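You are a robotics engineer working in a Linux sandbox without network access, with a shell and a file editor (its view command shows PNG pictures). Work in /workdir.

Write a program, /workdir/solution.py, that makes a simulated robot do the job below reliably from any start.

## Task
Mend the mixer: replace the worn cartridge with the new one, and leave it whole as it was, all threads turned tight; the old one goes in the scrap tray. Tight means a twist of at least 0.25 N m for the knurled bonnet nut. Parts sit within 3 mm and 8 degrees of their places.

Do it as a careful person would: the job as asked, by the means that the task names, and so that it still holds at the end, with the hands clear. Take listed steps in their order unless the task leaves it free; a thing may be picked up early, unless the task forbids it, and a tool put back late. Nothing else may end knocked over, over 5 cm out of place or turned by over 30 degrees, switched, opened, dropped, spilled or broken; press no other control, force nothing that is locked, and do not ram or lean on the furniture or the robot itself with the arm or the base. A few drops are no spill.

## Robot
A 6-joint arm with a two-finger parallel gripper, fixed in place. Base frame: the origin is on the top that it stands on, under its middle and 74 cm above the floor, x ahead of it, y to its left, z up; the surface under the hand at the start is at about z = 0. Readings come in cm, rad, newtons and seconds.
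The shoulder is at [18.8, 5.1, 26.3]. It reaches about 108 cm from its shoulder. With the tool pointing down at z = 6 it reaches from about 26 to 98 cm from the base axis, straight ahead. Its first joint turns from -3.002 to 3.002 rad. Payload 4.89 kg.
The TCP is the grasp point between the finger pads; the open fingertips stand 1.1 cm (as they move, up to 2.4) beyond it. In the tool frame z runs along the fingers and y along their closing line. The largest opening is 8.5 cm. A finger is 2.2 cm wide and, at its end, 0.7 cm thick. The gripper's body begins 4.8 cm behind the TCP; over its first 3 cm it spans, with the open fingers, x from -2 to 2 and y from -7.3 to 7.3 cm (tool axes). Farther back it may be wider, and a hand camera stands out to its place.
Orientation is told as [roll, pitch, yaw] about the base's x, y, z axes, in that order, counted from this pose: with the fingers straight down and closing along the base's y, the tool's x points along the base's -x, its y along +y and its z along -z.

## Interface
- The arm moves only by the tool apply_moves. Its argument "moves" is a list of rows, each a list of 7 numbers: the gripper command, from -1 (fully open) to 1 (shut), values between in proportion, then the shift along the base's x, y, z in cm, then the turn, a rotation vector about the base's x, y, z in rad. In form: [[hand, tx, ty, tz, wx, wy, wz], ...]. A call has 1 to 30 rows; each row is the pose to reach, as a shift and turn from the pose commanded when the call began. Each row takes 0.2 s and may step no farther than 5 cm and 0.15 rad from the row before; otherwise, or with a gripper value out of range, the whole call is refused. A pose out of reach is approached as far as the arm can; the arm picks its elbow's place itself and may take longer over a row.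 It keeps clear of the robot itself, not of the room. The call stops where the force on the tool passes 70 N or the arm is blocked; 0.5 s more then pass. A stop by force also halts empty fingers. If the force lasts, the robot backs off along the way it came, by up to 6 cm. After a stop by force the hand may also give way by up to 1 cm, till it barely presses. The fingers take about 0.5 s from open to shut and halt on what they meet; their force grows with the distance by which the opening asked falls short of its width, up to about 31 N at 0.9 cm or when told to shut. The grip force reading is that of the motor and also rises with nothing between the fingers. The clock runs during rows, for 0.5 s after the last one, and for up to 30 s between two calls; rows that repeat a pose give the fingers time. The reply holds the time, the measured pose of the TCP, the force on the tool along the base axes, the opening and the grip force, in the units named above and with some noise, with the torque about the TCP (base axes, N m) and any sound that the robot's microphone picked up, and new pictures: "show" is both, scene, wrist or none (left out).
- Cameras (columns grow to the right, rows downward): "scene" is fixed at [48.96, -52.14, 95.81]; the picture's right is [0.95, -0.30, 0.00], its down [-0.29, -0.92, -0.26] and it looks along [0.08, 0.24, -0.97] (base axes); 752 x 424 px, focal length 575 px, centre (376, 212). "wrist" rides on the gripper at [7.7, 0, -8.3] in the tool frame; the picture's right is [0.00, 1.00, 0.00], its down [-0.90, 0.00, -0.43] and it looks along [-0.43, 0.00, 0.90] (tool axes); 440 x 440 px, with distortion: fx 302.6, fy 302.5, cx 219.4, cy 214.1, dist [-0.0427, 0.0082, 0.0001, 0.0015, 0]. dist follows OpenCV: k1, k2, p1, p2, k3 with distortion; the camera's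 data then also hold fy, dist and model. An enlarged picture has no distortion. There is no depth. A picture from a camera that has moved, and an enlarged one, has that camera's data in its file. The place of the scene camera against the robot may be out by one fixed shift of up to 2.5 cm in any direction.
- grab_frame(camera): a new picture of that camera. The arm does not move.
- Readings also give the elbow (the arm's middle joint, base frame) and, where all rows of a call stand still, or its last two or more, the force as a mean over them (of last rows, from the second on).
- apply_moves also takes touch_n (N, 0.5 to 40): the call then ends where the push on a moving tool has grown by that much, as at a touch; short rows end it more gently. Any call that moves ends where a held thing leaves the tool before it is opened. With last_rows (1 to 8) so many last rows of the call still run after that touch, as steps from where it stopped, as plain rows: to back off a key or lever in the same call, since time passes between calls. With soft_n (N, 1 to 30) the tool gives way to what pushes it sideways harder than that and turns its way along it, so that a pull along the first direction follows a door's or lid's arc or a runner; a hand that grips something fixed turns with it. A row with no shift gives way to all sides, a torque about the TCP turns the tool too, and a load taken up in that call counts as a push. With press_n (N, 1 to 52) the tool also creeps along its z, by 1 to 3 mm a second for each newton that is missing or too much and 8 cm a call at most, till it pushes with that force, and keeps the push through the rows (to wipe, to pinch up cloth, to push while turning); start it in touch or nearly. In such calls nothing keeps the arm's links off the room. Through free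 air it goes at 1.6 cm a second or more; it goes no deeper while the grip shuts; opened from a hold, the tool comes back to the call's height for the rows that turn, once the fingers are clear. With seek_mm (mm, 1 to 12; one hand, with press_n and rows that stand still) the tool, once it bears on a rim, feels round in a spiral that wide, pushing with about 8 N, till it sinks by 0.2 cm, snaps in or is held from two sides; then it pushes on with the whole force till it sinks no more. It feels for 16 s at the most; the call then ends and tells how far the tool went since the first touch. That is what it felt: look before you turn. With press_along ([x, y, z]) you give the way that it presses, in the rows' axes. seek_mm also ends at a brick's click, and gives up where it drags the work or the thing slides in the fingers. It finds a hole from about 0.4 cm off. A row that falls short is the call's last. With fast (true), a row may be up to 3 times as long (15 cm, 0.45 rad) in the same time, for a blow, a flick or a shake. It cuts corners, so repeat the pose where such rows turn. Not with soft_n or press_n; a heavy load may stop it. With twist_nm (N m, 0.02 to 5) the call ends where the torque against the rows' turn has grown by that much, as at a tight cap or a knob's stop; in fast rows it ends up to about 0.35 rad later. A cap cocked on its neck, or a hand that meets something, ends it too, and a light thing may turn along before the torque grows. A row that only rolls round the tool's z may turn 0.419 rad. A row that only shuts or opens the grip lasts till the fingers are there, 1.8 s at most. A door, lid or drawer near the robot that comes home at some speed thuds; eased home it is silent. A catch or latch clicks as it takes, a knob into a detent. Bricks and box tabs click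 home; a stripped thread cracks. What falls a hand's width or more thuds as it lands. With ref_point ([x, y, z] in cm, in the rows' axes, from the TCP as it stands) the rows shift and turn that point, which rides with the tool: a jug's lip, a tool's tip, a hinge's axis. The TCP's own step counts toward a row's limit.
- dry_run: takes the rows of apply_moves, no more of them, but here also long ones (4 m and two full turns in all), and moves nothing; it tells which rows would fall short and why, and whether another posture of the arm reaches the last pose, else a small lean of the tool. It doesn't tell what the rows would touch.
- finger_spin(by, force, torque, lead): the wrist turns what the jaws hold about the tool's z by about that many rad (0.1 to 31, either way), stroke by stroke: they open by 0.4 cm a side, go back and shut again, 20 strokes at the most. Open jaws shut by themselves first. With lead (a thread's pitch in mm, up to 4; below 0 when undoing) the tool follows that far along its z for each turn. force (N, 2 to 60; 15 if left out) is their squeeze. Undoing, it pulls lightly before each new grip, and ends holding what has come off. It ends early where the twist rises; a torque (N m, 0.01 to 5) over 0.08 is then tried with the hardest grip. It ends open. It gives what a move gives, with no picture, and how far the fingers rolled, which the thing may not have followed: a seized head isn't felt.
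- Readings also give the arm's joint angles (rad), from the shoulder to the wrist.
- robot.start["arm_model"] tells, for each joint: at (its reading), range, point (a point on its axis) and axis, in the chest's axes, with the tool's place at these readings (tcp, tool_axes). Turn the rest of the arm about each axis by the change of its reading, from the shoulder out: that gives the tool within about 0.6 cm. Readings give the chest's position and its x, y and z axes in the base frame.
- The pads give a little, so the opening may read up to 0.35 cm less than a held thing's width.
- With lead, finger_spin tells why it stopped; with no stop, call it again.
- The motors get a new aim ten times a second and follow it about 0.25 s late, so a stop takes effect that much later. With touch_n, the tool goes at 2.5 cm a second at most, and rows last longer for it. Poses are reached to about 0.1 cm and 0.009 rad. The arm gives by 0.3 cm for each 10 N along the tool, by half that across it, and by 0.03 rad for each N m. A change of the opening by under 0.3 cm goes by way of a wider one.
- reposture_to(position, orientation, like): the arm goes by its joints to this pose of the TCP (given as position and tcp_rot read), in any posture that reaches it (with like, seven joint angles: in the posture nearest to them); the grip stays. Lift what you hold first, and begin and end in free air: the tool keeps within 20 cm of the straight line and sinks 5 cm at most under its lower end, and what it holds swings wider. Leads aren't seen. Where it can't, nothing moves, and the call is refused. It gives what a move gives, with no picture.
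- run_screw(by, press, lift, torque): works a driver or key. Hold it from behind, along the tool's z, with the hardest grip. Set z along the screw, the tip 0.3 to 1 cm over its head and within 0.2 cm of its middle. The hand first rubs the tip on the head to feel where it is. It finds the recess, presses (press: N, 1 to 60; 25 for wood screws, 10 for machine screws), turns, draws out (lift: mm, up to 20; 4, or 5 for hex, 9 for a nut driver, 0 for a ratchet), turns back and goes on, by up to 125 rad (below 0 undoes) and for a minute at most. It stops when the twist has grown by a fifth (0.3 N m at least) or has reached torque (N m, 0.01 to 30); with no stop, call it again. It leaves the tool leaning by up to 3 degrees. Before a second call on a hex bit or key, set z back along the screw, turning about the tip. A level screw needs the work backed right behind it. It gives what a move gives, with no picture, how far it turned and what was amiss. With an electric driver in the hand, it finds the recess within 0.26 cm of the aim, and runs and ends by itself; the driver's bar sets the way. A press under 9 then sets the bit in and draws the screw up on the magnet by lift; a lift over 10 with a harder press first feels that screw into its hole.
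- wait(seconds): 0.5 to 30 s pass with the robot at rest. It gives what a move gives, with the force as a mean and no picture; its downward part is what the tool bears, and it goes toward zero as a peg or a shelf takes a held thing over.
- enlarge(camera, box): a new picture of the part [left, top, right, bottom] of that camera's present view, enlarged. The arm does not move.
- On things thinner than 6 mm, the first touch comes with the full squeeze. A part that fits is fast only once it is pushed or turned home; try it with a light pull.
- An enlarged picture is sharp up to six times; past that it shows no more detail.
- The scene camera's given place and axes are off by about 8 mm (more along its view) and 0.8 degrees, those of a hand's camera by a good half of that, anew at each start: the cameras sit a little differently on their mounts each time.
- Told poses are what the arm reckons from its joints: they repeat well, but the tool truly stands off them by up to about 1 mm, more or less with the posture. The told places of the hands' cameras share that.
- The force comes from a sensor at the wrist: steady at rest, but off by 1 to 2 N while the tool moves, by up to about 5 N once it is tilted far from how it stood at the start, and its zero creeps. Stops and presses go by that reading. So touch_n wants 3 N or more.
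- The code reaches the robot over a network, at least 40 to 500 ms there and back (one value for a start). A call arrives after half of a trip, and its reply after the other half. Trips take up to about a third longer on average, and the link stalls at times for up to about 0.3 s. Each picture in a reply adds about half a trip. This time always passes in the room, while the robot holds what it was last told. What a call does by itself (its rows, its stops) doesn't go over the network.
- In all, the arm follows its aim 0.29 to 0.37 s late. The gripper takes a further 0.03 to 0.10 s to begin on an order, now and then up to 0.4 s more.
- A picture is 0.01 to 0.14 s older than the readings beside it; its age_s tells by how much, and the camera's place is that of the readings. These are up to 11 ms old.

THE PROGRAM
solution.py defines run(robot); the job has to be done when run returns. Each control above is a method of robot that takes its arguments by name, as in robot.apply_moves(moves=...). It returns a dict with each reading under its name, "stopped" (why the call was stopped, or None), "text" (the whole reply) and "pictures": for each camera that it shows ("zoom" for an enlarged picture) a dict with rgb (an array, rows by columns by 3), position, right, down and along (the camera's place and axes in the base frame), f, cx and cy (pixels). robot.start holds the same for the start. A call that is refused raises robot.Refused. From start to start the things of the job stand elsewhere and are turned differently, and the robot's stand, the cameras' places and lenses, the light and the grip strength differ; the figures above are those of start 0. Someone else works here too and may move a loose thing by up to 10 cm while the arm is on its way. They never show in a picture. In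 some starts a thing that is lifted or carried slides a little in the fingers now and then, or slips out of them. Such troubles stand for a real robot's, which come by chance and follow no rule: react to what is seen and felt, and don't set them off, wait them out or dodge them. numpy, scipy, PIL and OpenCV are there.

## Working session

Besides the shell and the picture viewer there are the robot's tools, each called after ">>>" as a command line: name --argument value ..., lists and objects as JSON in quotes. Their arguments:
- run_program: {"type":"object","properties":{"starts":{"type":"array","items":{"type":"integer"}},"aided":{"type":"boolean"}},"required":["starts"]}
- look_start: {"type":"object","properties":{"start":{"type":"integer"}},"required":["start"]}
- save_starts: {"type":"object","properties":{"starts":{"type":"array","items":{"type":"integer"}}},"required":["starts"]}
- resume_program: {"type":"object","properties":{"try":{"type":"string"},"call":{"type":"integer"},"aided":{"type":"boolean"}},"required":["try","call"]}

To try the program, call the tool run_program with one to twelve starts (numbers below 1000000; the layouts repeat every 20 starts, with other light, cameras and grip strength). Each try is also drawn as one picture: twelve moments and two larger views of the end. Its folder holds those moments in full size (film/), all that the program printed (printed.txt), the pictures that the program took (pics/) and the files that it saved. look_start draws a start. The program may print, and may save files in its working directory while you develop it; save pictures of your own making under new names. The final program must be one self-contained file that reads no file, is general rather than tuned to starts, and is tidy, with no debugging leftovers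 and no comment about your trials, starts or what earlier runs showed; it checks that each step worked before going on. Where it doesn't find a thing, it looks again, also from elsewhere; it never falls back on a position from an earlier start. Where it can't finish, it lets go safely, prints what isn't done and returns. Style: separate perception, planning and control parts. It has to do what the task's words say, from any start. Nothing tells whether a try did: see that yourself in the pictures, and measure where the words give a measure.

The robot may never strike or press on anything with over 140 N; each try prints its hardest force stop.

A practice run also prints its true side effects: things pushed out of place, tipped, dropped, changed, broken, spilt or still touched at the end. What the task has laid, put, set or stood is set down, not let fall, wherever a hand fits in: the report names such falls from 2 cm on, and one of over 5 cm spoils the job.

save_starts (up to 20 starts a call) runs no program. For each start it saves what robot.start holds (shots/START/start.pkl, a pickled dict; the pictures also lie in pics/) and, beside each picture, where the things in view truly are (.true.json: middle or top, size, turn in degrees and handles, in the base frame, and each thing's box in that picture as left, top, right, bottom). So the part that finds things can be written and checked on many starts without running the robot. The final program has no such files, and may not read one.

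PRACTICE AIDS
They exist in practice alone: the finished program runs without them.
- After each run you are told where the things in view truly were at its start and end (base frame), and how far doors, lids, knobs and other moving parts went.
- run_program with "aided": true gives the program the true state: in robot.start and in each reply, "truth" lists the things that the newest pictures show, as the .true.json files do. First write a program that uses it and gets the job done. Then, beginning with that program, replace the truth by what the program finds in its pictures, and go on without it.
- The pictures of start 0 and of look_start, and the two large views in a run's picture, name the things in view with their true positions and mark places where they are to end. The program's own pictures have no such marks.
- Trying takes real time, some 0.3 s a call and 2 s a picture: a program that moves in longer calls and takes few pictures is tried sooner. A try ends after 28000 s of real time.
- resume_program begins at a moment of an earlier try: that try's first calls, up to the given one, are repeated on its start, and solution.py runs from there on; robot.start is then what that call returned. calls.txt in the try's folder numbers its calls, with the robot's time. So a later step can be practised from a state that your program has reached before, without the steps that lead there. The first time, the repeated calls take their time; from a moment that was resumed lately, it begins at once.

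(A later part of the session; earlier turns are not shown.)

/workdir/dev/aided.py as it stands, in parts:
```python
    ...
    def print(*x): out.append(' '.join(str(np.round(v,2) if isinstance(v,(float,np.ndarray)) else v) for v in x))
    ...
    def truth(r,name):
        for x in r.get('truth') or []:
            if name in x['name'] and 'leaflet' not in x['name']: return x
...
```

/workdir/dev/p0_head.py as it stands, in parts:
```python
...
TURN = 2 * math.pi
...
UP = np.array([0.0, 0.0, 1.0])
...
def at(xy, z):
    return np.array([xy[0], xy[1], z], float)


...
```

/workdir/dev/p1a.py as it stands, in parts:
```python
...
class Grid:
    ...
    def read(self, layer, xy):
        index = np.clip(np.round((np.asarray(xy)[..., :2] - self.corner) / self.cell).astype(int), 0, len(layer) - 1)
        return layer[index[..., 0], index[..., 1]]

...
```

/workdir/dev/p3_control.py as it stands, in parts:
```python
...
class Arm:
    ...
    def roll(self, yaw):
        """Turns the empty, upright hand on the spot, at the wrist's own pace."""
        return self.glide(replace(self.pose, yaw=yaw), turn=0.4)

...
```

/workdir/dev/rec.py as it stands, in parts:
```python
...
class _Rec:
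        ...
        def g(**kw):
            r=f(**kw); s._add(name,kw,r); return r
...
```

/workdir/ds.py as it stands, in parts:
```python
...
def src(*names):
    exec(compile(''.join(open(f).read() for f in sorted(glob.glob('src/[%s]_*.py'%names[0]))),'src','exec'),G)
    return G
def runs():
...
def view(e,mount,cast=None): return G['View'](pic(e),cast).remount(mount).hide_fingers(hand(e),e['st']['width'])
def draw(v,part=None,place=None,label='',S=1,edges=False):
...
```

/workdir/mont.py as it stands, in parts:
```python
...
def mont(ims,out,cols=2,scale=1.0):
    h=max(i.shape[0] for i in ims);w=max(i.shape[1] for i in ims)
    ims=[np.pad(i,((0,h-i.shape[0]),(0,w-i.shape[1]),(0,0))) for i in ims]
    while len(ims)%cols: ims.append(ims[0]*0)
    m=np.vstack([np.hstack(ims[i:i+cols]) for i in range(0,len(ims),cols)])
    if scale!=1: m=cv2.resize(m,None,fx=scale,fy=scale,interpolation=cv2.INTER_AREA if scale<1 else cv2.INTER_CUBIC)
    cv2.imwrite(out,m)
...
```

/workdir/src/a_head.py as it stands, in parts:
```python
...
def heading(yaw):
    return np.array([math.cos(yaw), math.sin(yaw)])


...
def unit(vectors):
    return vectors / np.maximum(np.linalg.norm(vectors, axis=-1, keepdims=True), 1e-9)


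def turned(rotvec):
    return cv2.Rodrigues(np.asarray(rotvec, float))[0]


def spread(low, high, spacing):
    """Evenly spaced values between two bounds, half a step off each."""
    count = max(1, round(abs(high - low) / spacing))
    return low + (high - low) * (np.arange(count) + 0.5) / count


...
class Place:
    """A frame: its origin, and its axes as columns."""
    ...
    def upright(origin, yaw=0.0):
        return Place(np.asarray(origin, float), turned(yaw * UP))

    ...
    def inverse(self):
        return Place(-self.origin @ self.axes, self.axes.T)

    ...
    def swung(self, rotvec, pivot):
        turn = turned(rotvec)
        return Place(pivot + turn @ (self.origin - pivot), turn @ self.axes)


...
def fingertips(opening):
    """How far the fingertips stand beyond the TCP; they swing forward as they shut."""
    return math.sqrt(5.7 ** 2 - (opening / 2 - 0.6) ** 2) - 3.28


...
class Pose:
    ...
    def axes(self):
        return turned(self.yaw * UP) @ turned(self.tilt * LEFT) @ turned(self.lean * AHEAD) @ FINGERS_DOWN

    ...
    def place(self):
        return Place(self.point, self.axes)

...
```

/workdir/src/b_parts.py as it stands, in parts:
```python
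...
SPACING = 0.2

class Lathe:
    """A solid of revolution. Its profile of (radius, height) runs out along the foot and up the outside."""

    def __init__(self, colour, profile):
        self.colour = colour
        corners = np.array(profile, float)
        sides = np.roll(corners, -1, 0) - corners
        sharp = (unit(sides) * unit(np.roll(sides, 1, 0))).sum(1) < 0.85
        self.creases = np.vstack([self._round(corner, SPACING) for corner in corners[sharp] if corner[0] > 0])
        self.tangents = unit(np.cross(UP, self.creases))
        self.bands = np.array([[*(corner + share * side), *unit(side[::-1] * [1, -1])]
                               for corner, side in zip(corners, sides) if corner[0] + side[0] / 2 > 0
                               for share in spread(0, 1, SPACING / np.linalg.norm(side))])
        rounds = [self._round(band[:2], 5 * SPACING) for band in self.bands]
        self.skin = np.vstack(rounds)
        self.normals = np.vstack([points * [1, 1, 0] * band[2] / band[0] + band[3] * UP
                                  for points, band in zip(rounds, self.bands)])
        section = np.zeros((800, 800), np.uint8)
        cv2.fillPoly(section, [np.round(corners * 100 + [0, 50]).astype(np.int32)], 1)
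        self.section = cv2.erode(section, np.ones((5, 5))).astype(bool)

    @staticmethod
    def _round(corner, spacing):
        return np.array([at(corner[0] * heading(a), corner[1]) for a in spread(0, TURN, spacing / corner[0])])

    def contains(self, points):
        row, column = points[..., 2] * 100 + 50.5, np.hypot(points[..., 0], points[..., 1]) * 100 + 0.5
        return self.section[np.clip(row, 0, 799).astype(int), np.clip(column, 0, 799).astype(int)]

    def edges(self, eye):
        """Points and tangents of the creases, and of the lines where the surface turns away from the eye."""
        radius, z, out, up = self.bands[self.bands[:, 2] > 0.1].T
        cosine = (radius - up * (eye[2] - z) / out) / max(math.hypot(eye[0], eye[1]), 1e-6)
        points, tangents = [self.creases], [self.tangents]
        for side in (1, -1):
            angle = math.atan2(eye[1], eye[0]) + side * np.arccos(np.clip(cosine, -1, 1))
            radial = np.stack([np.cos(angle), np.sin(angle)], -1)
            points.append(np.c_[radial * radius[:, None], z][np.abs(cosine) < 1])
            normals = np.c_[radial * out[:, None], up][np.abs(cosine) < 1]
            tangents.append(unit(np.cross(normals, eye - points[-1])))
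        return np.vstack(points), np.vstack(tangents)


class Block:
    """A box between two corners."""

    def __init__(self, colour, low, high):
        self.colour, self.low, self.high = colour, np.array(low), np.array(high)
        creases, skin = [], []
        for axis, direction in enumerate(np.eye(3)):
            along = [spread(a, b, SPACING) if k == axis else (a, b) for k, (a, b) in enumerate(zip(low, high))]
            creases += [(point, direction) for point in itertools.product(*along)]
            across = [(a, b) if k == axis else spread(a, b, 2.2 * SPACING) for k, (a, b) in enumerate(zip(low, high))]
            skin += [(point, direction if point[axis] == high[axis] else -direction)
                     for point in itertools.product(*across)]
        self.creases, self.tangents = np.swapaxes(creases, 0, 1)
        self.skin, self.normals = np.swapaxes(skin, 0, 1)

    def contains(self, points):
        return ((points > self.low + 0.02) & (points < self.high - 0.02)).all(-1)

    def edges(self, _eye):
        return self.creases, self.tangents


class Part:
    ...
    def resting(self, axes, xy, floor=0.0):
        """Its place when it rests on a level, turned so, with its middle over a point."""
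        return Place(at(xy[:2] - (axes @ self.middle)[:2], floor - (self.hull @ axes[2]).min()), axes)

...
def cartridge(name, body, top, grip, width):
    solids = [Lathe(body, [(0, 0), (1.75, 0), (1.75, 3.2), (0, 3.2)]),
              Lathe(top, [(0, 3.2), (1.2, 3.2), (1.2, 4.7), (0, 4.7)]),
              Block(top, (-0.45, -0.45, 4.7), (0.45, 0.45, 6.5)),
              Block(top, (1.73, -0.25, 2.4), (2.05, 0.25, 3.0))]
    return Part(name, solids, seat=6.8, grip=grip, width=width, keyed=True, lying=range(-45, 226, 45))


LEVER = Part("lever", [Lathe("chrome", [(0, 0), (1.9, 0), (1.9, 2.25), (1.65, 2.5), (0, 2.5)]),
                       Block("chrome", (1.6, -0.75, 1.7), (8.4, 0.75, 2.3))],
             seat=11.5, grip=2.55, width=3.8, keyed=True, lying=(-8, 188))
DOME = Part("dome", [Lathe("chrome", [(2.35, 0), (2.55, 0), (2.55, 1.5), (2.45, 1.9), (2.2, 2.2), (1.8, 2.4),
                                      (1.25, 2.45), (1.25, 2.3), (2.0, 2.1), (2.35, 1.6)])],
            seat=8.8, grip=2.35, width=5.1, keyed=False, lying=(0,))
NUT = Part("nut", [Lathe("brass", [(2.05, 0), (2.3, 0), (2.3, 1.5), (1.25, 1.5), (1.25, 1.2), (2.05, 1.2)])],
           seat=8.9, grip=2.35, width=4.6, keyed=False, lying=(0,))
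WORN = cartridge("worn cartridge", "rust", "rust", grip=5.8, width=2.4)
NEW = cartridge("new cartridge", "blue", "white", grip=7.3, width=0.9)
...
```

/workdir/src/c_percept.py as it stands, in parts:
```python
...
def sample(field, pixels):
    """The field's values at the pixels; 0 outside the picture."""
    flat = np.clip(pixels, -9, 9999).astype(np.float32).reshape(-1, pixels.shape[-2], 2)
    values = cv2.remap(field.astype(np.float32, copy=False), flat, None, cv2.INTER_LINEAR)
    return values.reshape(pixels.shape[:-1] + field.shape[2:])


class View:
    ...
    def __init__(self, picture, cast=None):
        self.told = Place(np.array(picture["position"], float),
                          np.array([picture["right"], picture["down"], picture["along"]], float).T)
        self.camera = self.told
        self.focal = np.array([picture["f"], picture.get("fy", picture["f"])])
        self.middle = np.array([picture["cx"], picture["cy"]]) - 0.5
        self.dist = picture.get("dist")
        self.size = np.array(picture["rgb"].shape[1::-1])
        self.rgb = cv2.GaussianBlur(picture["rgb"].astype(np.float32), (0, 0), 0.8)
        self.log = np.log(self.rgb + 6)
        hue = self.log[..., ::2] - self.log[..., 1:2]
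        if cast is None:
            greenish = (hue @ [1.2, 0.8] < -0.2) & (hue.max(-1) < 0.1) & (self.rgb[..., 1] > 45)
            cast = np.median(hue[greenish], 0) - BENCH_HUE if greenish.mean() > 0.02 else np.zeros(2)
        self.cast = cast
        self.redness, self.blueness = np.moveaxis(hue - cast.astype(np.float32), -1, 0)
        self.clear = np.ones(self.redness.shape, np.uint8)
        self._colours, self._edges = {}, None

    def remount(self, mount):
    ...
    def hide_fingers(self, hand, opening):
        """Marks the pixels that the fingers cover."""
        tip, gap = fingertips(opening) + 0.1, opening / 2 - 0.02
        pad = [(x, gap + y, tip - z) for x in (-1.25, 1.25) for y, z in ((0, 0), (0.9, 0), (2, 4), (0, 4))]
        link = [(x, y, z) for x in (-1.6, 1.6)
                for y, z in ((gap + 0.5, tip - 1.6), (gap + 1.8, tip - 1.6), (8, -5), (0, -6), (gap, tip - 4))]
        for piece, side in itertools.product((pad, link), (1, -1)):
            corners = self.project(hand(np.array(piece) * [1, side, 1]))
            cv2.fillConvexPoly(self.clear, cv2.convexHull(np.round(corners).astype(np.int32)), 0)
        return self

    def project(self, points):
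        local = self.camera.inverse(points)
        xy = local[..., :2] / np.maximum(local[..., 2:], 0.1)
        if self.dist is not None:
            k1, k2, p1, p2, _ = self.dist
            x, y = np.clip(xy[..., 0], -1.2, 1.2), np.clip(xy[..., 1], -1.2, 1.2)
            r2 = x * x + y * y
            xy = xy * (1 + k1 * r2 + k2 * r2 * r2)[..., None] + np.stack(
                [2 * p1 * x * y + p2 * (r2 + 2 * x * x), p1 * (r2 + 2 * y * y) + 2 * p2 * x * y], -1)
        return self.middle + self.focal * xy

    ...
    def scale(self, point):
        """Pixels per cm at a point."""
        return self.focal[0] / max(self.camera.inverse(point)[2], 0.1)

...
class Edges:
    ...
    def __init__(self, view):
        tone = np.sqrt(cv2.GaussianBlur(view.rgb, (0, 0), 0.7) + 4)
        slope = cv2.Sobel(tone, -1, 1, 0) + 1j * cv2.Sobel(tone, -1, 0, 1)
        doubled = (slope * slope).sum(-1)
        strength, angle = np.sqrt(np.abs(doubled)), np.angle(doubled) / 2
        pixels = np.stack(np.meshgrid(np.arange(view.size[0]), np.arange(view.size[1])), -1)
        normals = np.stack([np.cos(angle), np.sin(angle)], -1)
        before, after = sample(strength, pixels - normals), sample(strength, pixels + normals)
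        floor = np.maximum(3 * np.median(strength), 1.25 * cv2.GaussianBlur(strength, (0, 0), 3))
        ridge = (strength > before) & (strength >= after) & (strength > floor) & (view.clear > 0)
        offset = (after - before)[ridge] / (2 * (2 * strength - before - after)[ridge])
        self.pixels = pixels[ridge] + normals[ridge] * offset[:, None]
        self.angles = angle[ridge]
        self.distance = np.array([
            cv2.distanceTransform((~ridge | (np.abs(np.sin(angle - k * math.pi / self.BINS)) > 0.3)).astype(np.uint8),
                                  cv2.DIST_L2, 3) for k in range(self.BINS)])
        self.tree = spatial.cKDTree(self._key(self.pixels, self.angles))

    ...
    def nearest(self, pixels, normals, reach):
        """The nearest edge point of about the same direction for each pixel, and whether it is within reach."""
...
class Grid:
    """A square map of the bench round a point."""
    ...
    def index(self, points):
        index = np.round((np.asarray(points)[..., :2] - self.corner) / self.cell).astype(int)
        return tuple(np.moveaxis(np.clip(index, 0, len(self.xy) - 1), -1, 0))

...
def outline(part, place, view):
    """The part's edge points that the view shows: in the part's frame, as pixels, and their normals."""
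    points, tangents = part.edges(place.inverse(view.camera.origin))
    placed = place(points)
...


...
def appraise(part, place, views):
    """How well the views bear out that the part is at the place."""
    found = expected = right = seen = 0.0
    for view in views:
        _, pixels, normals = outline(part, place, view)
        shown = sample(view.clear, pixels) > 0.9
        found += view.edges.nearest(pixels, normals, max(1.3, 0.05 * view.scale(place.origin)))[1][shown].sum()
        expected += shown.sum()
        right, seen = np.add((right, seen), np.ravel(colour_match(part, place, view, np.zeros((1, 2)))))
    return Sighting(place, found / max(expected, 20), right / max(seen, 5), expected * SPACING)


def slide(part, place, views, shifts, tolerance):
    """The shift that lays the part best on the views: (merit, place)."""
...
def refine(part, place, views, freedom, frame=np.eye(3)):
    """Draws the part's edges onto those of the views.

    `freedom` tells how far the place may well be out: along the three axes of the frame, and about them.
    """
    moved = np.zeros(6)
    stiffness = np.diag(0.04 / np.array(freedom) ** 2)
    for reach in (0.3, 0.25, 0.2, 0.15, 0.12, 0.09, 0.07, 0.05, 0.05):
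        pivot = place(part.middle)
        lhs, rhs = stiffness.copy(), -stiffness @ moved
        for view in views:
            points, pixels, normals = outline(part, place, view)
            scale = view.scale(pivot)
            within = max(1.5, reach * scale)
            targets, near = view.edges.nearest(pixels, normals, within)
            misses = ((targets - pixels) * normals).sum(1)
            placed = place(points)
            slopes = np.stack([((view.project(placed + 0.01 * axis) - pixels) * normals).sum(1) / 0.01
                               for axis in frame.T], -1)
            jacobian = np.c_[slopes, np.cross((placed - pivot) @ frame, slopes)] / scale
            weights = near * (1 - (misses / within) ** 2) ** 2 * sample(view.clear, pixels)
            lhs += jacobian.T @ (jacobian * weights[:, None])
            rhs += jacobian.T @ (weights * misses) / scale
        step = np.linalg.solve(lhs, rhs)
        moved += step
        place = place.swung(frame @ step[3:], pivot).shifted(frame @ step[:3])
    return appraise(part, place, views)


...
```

View /workdir/v/a.png

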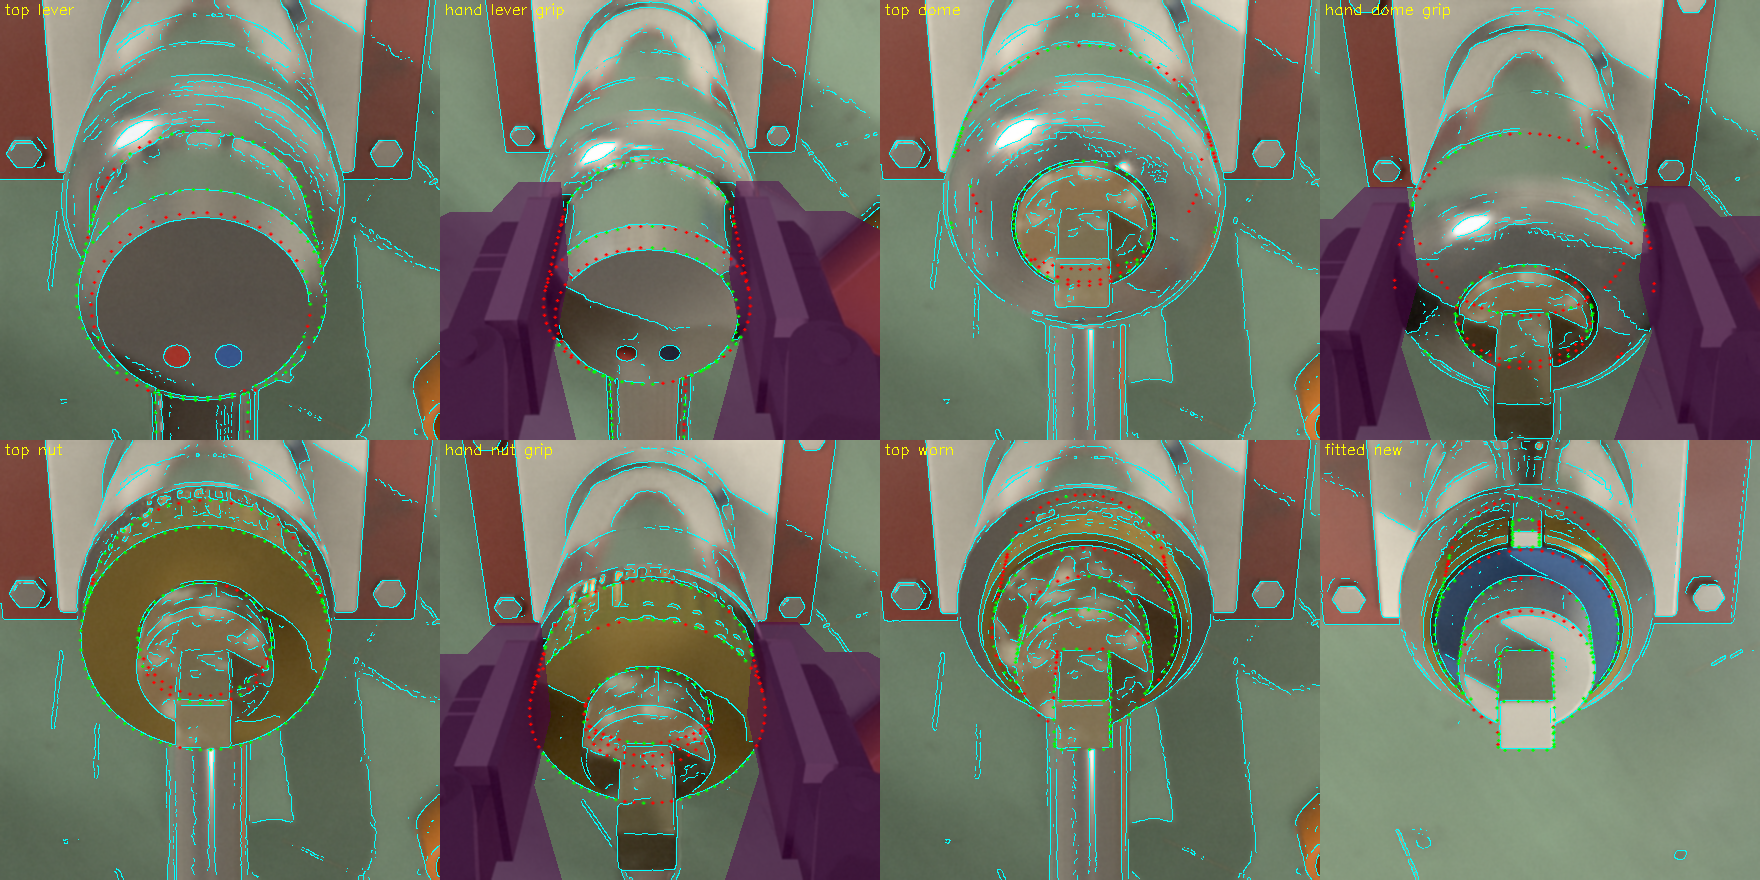

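```bash
cd /workdir && python - <<'E'
import re
p='src/b_parts.py'; s=open(p).read()
a=s.index('class Lathe'); b=s.index('class Block')
s=s[:a]+'''class Lathe:
    """A solid of revolution. Its profile of (radius, height) runs out along the foot and up the outside."""

    def __init__(self, colour, profile):
        self.colour = colour
        corners = np.array(profile, float)
        sides = np.roll(corners, -1, 0) - corners
        outward = unit(sides[:, ::-1] * [1, -1])
        self.creases, self.before, self.after = self._revolve(zip(corners, np.roll(outward, 1, 0), outward), SPACING)
        self.bands = np.array([(corner + share * side, normal) for corner, side, normal in zip(corners, sides, outward)
                               for share in spread(0, 1, SPACING / np.linalg.norm(side))])
        self.skin, self.normals = self._revolve(self.bands, 5 * SPACING)
        section = np.zeros((800, 800), np.uint8)
        cv2.fillPoly(section, [np.round(corners * 100 + [0, 50]).astype(np.int32)], 1)
        self.section = cv2.erode(section, np.ones((5, 5))).astype(bool)

    @staticmethod
    def _revolve(entries, spacing):
        """Carries each entry, a point of the profile with its normals, round the axis."""
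        return np.swapaxes([[at(out * heading(angle), up) for out, up in entry] for entry in entries if entry[0][0] > 0
                            for angle in spread(0, TURN, spacing / entry[0][0])], 0, 1)

    def contains(self, points):
        row, column = points[..., 2] * 100 + 50.5, np.hypot(points[..., 0], points[..., 1]) * 100 + 0.5
        return self.section[np.clip(row, 0, 799).astype(int), np.clip(column, 0, 799).astype(int)]

    def edges(self, eye):
        """Points and tangents of the sharp creases, and of the lines where the surface turns away from the eye."""
        sight = eye - self.creases
        rims = self.creases[((self.before * self.after).sum(1) < 0.85)
                            | ((sight * self.before).sum(1) * (sight * self.after).sum(1) < 0)]
        radius, z = self.bands[self.bands[:, 1, 0] > 0.99, 0].T
        away = max(math.hypot(eye[0], eye[1]), 1e-6)
        flanks = [at(r * heading(math.atan2(eye[1], eye[0]) + side * math.acos(r / away)), h)
                  for side in (1, -1) for r, h in zip(radius, z) if r < away]
        return np.vstack([rims, *flanks]), np.vstack([unit(np.cross(UP, rims))] + [UP] * len(flanks))


'''+s[b:]
open(p,'w').write(s)
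p='src/c_percept.py'; s=open(p).read()
s=s.replace('''        self._colours, self._edges = {}, None
''','''        self._jaws, self._colours, self._edges = None, {}, None
''')
s=s.replace('''        tip, gap = fingertips(opening) + 0.1, opening / 2 - 0.02
''','''        self._jaws = hand, opening
        tip, gap = fingertips(opening) + 0.1, opening / 2 - 0.15
''')
s=s.replace('''    def project(self, points):''','''    def sees(self, points):
        """Which points are in the picture and not behind a finger."""
        pixels = self.project(points)
        seen = sample(self.clear, pixels) > 0.9
        if self._jaws is not None:
            hand, opening = self._jaws
            between = np.abs(hand.inverse(points)[..., 1]) < opening / 2 - 0.1
            seen |= between & ((pixels > 0) & (pixels < self.size - 1)).all(-1)
        return seen

    def project(self, points):''')
s=s.replace(" & (strength > floor) & (view.clear > 0)"," & (strength > floor)")
s=s.replace('''        _, pixels, normals = outline(part, place, view)
        shown = sample(view.clear, pixels) > 0.9
''','''        points, pixels, normals = outline(part, place, view)
        shown = view.sees(place(points))
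''')
s=s.replace("* sample(view.clear, pixels)\n            lhs","* view.sees(placed)\n            lhs")
open(p,'w').write(s)
E
cat > tdim.py <<'E'
from ds import *
globals().update(src('a-d'))
R=runs()
P=dict(lever=LEVER,dome=DOME,nut=NUT,worn=WORN,new=NEW)
from collections import defaultdict
acc=defaultdict(list)
for n,L,M,psi,mount,cast in R:
  for e in L:
    t=e['tag'].split()
    if not t: continue
    if t[0] in('near','near2','close') or t[-1]=='picked':
        tr=truth(e,t[1])
        if not tr or tr['tilt']>1: continue
        p=P[t[1]]; y=math.radians(tr['yaw']-90); pl=p.resting(turned(y*UP),np.array(tr['centre']))
        v=view(e,mount,cast); s=refine(p,pl,[v],(.3,.3,.01,1e-4,1e-4,.03)); pl=s.place
        if s.edges<.4: continue
    elif t[0]=='cal':
        p=LEVER; pl=Place.upright(at(M,11.5),psi); v=view(e,mount,cast)
    else: continue
    pts,px,nm=outline(p,pl,v); sc=v.scale(pl.origin); tg,ok=v.edges.nearest(px,nm,.14*sc); seen=v.sees(pl(pts)); miss=((tg-px)*nm).sum(1)/sc
    sl=np.stack([((v.project(pl(pts+.01*a))-px)*nm).sum(1)/.01/sc for a in np.eye(3)],-1)
    for q,o,m,s_,se in zip(pts,ok,miss,sl,seen):
        if not se: continue
        blk=[b for b in p.solids if isinstance(b,Block) and np.abs(b.creases-q).sum(1).min()<1e-9]
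        if blk:
            b=blk[0]; fix=[k for k in range(3) if q[k] in (b.low[k],b.high[k])]
            key=(p.name,'B')+tuple('xyz'[k]+'%.2f'%(abs(q[k]) if k==1 else q[k]) for k in fix); J=[s_[k]*(np.sign(q[k]) if k==1 else 1) for k in fix]
        else:
            r=math.hypot(*q[:2]); rim=any(np.abs(b.creases-q).sum(1).min()<1e-9 for b in p.solids)
            key=(p.name,'R','r%.2f'%r,'z%.2f'%q[2] if rim else 'flank'); J=[s_[:2]@q[:2]/r,s_[2]]
        acc[key].append([o,m,*J])
for k in sorted(acc):
    a=np.array(acc[k]); g=a[a[:,0]>0]
    if len(g)<20: continue
    f=optimize.least_squares(lambda d:np.r_[g[:,2:]@d-g[:,1],.1*d],[0,0],loss='cauchy',f_scale=.02)
    print(*k,len(a),'found %.2f'%a[:,0].mean(),f.x.round(3),'mad %.3f'%np.median(abs(f.fun)))
E
time python tdim.py
```

```text
dome R r1.25 z2.30 565 found 0.89 [0.046 0.049] mad 0.028
dome R r1.25 z2.45 903 found 0.99 [ 0.018 -0.004] mad 0.025
dome R r2.20 z2.20 128 found 1.00 [-0.147  0.132] mad 0.016
dome R r2.35 z0.00 650 found 0.60 [ 0.05  -0.002] mad 0.033
dome R r2.45 z1.90 624 found 0.99 [ 0.032 -0.03 ] mad 0.024
dome R r2.55 flank 368 found 0.98 [0.007 0.   ] mad 0.027
dome R r2.55 z0.00 784 found 0.76 [ 0.012 -0.14 ] mad 0.024
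dome R r2.55 z1.50 306 found 0.99 [-0.015  0.147] mad 0.020
lever B x8.40 y0.75 90 found 0.97 [-0.014 -0.001] mad 0.038
lever B x8.40 z1.70 120 found 1.00 [-0.029  0.183] mad 0.015
lever B x8.40 z2.30 120 found 1.00 [-0.023 -0.352] mad 0.013
lever B y0.75 z1.70 2587 found 0.99 [-0.004 -0.006] mad 0.034
lever B y0.75 z2.30 5140 found 0.99 [-0.018  0.08 ] mad 0.034
lever R r1.65 z2.50 6864 found 0.98 [-0.053  0.03 ] mad 0.011
lever R r1.90 flank 2439 found 0.97 [-0.009  0.   ] mad 0.017
lever R r1.90 z0.00 3490 found 0.94 [-0.018  0.026] mad 0.016
lever R r1.90 z2.25 7768 found 0.95 [-0.002 -0.03 ] mad 0.012
new cartridge B x-0.45 y0.45 404 found 0.98 [ 0.021 -0.007] mad 0.017
new cartridge B x-0.45 z4.70 62 found 0.98 [0.004 0.109] mad 0.011
new cartridge B x-0.45 z6.50 143 found 0.99 [0.015 0.043] mad 0.012
new cartridge B x0.45 y0.45 439 found 0.97 [-0.011 -0.007] mad 0.016
new cartridge B x0.45 z4.70 88 found 0.98 [-0.003 -0.005] mad 0.033
new cartridge B x0.45 z6.50 144 found 0.99 [-0.009  0.024] mad 0.014
new cartridge B x1.73 y0.25 125 found 0.98 [-0.011  0.026] mad 0.010
new cartridge B x1.73 z3.00 32 found 1.00 [-0.016  0.111] mad 0.010
new cartridge B x2.05 y0.25 194 found 0.96 [-0.025  0.015] mad 0.012
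new cartridge B x2.05 z2.40 33 found 0.88 [-0.027 -0.266] mad 0.004
new cartridge B x2.05 z3.00 76 found 1.00 [-0.021  0.104] mad 0.006
new cartridge B y0.25 z2.40 84 found 0.96 [ 0.024 -0.073] mad 0.010
new cartridge B y0.25 z3.00 143 found 1.00 [0.015 0.114] mad 0.011
new cartridge B y0.45 z4.70 137 found 0.99 [ 0.003 -0.026] mad 0.011
new cartridge B y0.45 z6.50 258 found 0.99 [-0.008  0.034] mad 0.012
new cartridge R r1.20 flank 482 found 1.00 [ 0.003 -0.   ] mad 0.004
new cartridge R r1.20 z3.20 735 found 1.00 [0.003 0.005] mad 0.005
new cartridge R r1.20 z4.70 1116 found 0.98 [ 0.001 -0.008] mad 0.005
new cartridge R r1.75 flank 1276 found 1.00 [-0.009 -0.   ] mad 0.009
new cartridge R r1.75 z0.00 1026 found 1.00 [-0.003  0.31 ] mad 0.008
new cartridge R r1.75 z3.20 1806 found 0.99 [-0.008 -0.064] mad 0.007
nut R r1.25 z1.20 603 found 1.00 [ 0.01  -0.088] mad 0.009
nut R r1.25 z1.50 1053 found 1.00 [-0.005 -0.017] mad 0.008
nut R r2.05 z0.00 169 found 0.91 [-0.466  0.602] mad 0.021
nut R r2.30 flank 392 found 1.00 [ 0.011 -0.   ] mad 0.020
nut R r2.30 z0.00 841 found 1.00 [0.008 0.029] mad 0.012
nut R r2.30 z1.50 1843 found 1.00 [0.004 0.011] mad 0.006
real	0m18.391s
user	0m17.190s
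sys	0m1.741s
```

```bash
cd /workdir && python - <<'E'
p='src/b_parts.py'; s=open(p).read()
s=s.replace("[(0, 0), (1.75, 0), (1.75, 3.2), (0, 3.2)]","[(0, 0), (1.5, 0), (1.75, 0.3), (1.75, 3.14), (1.2, 3.2), (0, 3.2)]")
s=s.replace("(-0.45, -0.45, 4.7), (0.45, 0.45, 6.5)","(-0.44, -0.44, 4.7), (0.44, 0.44, 6.53)")
s=s.replace("(1.73, -0.25, 2.4), (2.05, 0.25, 3.0)","(1.73, -0.27, 2.2), (2.03, 0.27, 3.1)")
s=s.replace("(1.9, 2.25), (1.65, 2.5), (0, 2.5)","(1.9, 2.21), (1.6, 2.52), (0, 2.52)").replace("(8.4, 0.75, 2.3)","(8.4, 0.75, 2.35)")
s=s.replace("(1.25, 1.2), (2.05, 1.2)","(1.25, 1.1), (2.05, 1.1)")
s=s.replace("(1.25, 2.45), (1.25, 2.3)","(1.27, 2.45), (1.27, 2.33)")
open(p,'w').write(s)
E
cat > thand.py <<'E'
from ds import *
import sys
globals().update(src('a-d'))
R=runs()
P=dict(lever=LEVER,dome=DOME,nut=NUT,worn=WORN,new=NEW)
g0=dict(lever=2.2,dome=2.2,nut=2.2,worn=5.8,new=7.3)
ims=[]
for name in sys.argv[1:]:
 for n,L,M,psi,mount,cast in R:
  line=''
  for e in L:
    t=e['tag'].split()
    if t[:2]!=['hand',name] or t[2] in('in','down','raised'): continue
    p=P[name]; h=hand(e); tr=truth(e,name)
    if not tr: continue
    pl=Place.upright(h.origin-g0[name]*UP,math.radians(tr['yaw']-90)); v=view(e,mount,cast)
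    t0=time.time(); s=find_held(p,pl,v,h); q=h.inverse@s.place
    line+=' | %s %5.2f %5.2f %4.2f t%4.1f e%.2f c%.2f'%(t[2][:2],*q.origin,math.degrees(q.axes[0,2]),s.edges,s.colour)
    if t[2]=='over' or name=='worn' and t[2]=='up': ims.append(draw(v,p,s.place,n+e['tag']))
  if line: print(name[:3],n,line)
print(time.time()-t0)
mont(ims[:20],'v/a.png',5,.8)
E
cat >> src/c_percept.py <<'E'


def find_held(part, place, view, hand):
    """The best sighting of a part between the fingers, where it may have slid or swung from the place."""
    flat = Grid((0, 0), 1.5, 0.1).xy.reshape(-1, 2)
    shifts = flat @ hand.axes.T[::2]
    pivot = hand(1.5 * UP)
    tries = [slide(part, place.swung(angle * hand.axes[:, 1], pivot), [view], shifts, 0.12)
             for angle in np.radians(np.arange(-24, 25, 4))]
    starts = [place] + [start for _, start in sorted(tries, key=lambda entry: -entry[0])[:3]]
    return max((refine(part, start, [view], (0.5, 0.3, 0.3, 0.01, 0.1, 0.05), hand.axes) for start in starts),
               key=lambda sighting: sighting.edges + 0.5 * sighting.colour)
E
time python thand.py nut dome
```

```text
nut 20  | gr  0.13  0.02 2.25 t-1.0 e0.70 c0.90 | up  0.03  0.03 2.18 t-0.0 e0.83 c0.73 | pi  0.03  0.03 2.28 t 0.1 e0.89 c0.75 | ov  0.04  0.04 2.22 t-0.4 e0.89 c0.76
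nut 26  | gr  0.03  0.03 2.23 t-0.5 e0.64 c0.91 | up  0.03 -0.01 2.17 t 0.2 e0.84 c0.81 | pi -0.05  0.03 2.23 t 0.2 e0.88 c0.88 | ov  0.02  0.03 2.19 t-0.2 e0.90 c0.83
nut 32  | gr  0.04 -0.03 2.19 t-0.1 e0.64 c0.89 | up  0.08 -0.01 2.24 t-0.3 e0.83 c0.80 | pi  0.03 -0.04 2.27 t 0.2 e0.88 c0.82 | ov  0.03 -0.02 2.25 t-0.1 e0.89 c0.86
nut 21  | gr  0.09  0.01 2.25 t-0.3 e0.70 c0.93 | up -0.04 -0.01 2.31 t-0.3 e0.87 c0.74 | pi -0.00 -0.01 2.21 t-0.1 e0.94 c0.71 | ov  0.01  0.01 2.15 t-0.5 e0.90 c0.79
nut 23  | gr  0.14  0.01 2.14 t-0.4 e0.66 c0.86 | up  0.02  0.03 2.21 t 0.1 e0.88 c0.77 | pi -0.04  0.00 2.23 t 0.2 e0.92 c0.87 | ov -0.02  0.01 2.26 t-0.1 e0.88 c0.83
nut 24  | gr  0.04  0.01 2.19 t-0.2 e0.66 c0.94 | up  0.01 -0.02 2.22 t 0.3 e0.85 c0.82 | pi  0.05  0.04 2.24 t-0.0 e0.91 c0.79 | ov  0.05  0.03 2.23 t-0.1 e0.90 c0.87
nut 27  | gr  0.15  0.01 2.24 t-0.2 e0.62 c0.90 | up  0.06 -0.02 2.25 t-0.1 e0.83 c0.82 | pi  0.05 -0.00 2.23 t-0.0 e0.91 c0.77 | ov  0.04  0.03 2.24 t-0.2 e0.88 c0.85
nut 30  | gr  0.06  0.03 2.23 t 0.1 e0.59 c0.86 | up  0.03 -0.02 2.21 t-0.1 e0.83 c0.78 | pi  0.10  0.03 2.19 t-0.1 e0.89 c0.74 | ov  0.09 -0.02 2.20 t-0.2 e0.86 c0.84
nut 34  | gr  0.06 -0.02 2.25 t-0.6 e0.73 c0.93 | up  0.05 -0.04 2.21 t-0.2 e0.83 c0.83 | pi  0.06  0.01 2.18 t-0.2 e0.91 c0.74 | ov  0.04 -0.03 2.26 t-0.1 e0.91 c0.82
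nut 38  | gr  0.19  0.01 2.16 t-0.3 e0.70 c0.91 | up -0.02  0.00 2.24 t-0.1 e0.88 c0.81
dom 20  | gr  0.25  0.03 2.03 t-4.0 e0.63 c0.99 | up  0.21  0.02 1.99 t 0.0 e0.75 c1.00 | pi  0.07  0.00 2.13 t 0.7 e0.73 c1.00 | ov  0.10 -0.00 2.10 t 0.6 e0.84 c1.00
dom 26  | gr  0.13  0.03 2.05 t-0.3 e0.60 c1.00 | up  0.09  0.02 2.02 t 0.5 e0.75 c1.00 | pi  0.10  0.03 2.12 t 0.5 e0.78 c1.00 | ov  0.15  0.03 2.07 t 0.2 e0.82 c1.00
dom 32  | gr  0.10 -0.05 2.03 t-0.3 e0.50 c0.98 | up  0.10 -0.04 2.01 t 0.4 e0.76 c0.98 | pi  0.08 -0.06 2.04 t 0.7 e0.74 c0.98 | ov  0.10 -0.02 2.06 t 0.6 e0.82 c0.98
dom 21  | gr  0.06  0.00 2.04 t-0.1 e0.63 c0.97 | up  0.09 -0.01 1.99 t 0.5 e0.80 c1.00 | pi  0.01 -0.00 2.20 t-0.0 e0.05 c0.00 | ov  1.67 -0.10 3.42 t-23.8 e0.18 c0.40
dom 23  | gr  0.13 -0.02 2.04 t 0.2 e0.66 c1.00 | up  0.15  0.01 1.97 t 0.5 e0.83 c1.00 | pi  0.08  0.00 2.08 t 0.4 e0.77 c1.00 | ov  0.10 -0.02 2.09 t 0.3 e0.85 c1.00
dom 24  | gr  0.08 -0.01 2.06 t-0.1 e0.62 c0.98 | up  0.09  0.02 2.01 t 0.5 e0.80 c1.00 | pi  0.08  0.04 2.10 t 0.5 e0.74 c1.00 | ov  0.15 -0.00 2.05 t 0.3 e0.83 c1.00
dom 27  | gr  0.15 -0.02 2.04 t 0.2 e0.64 c0.99 | up  0.17 -0.03 2.00 t 0.6 e0.74 c1.00 | pi  0.08 -0.03 2.07 t 0.5 e0.75 c1.00 | ov  0.16  0.00 1.97 t 0.3 e0.83 c1.00
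dom 30  | gr  0.12 -0.01 2.06 t-0.1 e0.57 c1.00 | up  0.20  0.02 1.94 t 0.3 e0.75 c1.00 | pi  0.08  0.03 2.03 t 0.6 e0.63 c1.00 | ov  0.13 -0.06 2.01 t 0.7 e0.77 c1.00
dom 34  | gr  0.31 -0.02 1.86 t-4.6 e0.57 c0.98 | up  0.14 -0.03 1.99 t-0.1 e0.77 c1.00 | pi  0.09 -0.06 2.05 t 0.3 e0.70 c1.00 | ov  0.10 -0.01 2.02 t 0.2 e0.82 c1.00
dom 38  | gr  0.09  0.00 2.02 t-0.5 e0.59 c0.98 | up  0.14 -0.03 1.98 t 0.8 e0.73 c1.00
0.38622331619262695
real	0m26.012s
user	0m25.437s
sys	0m0.859s
```

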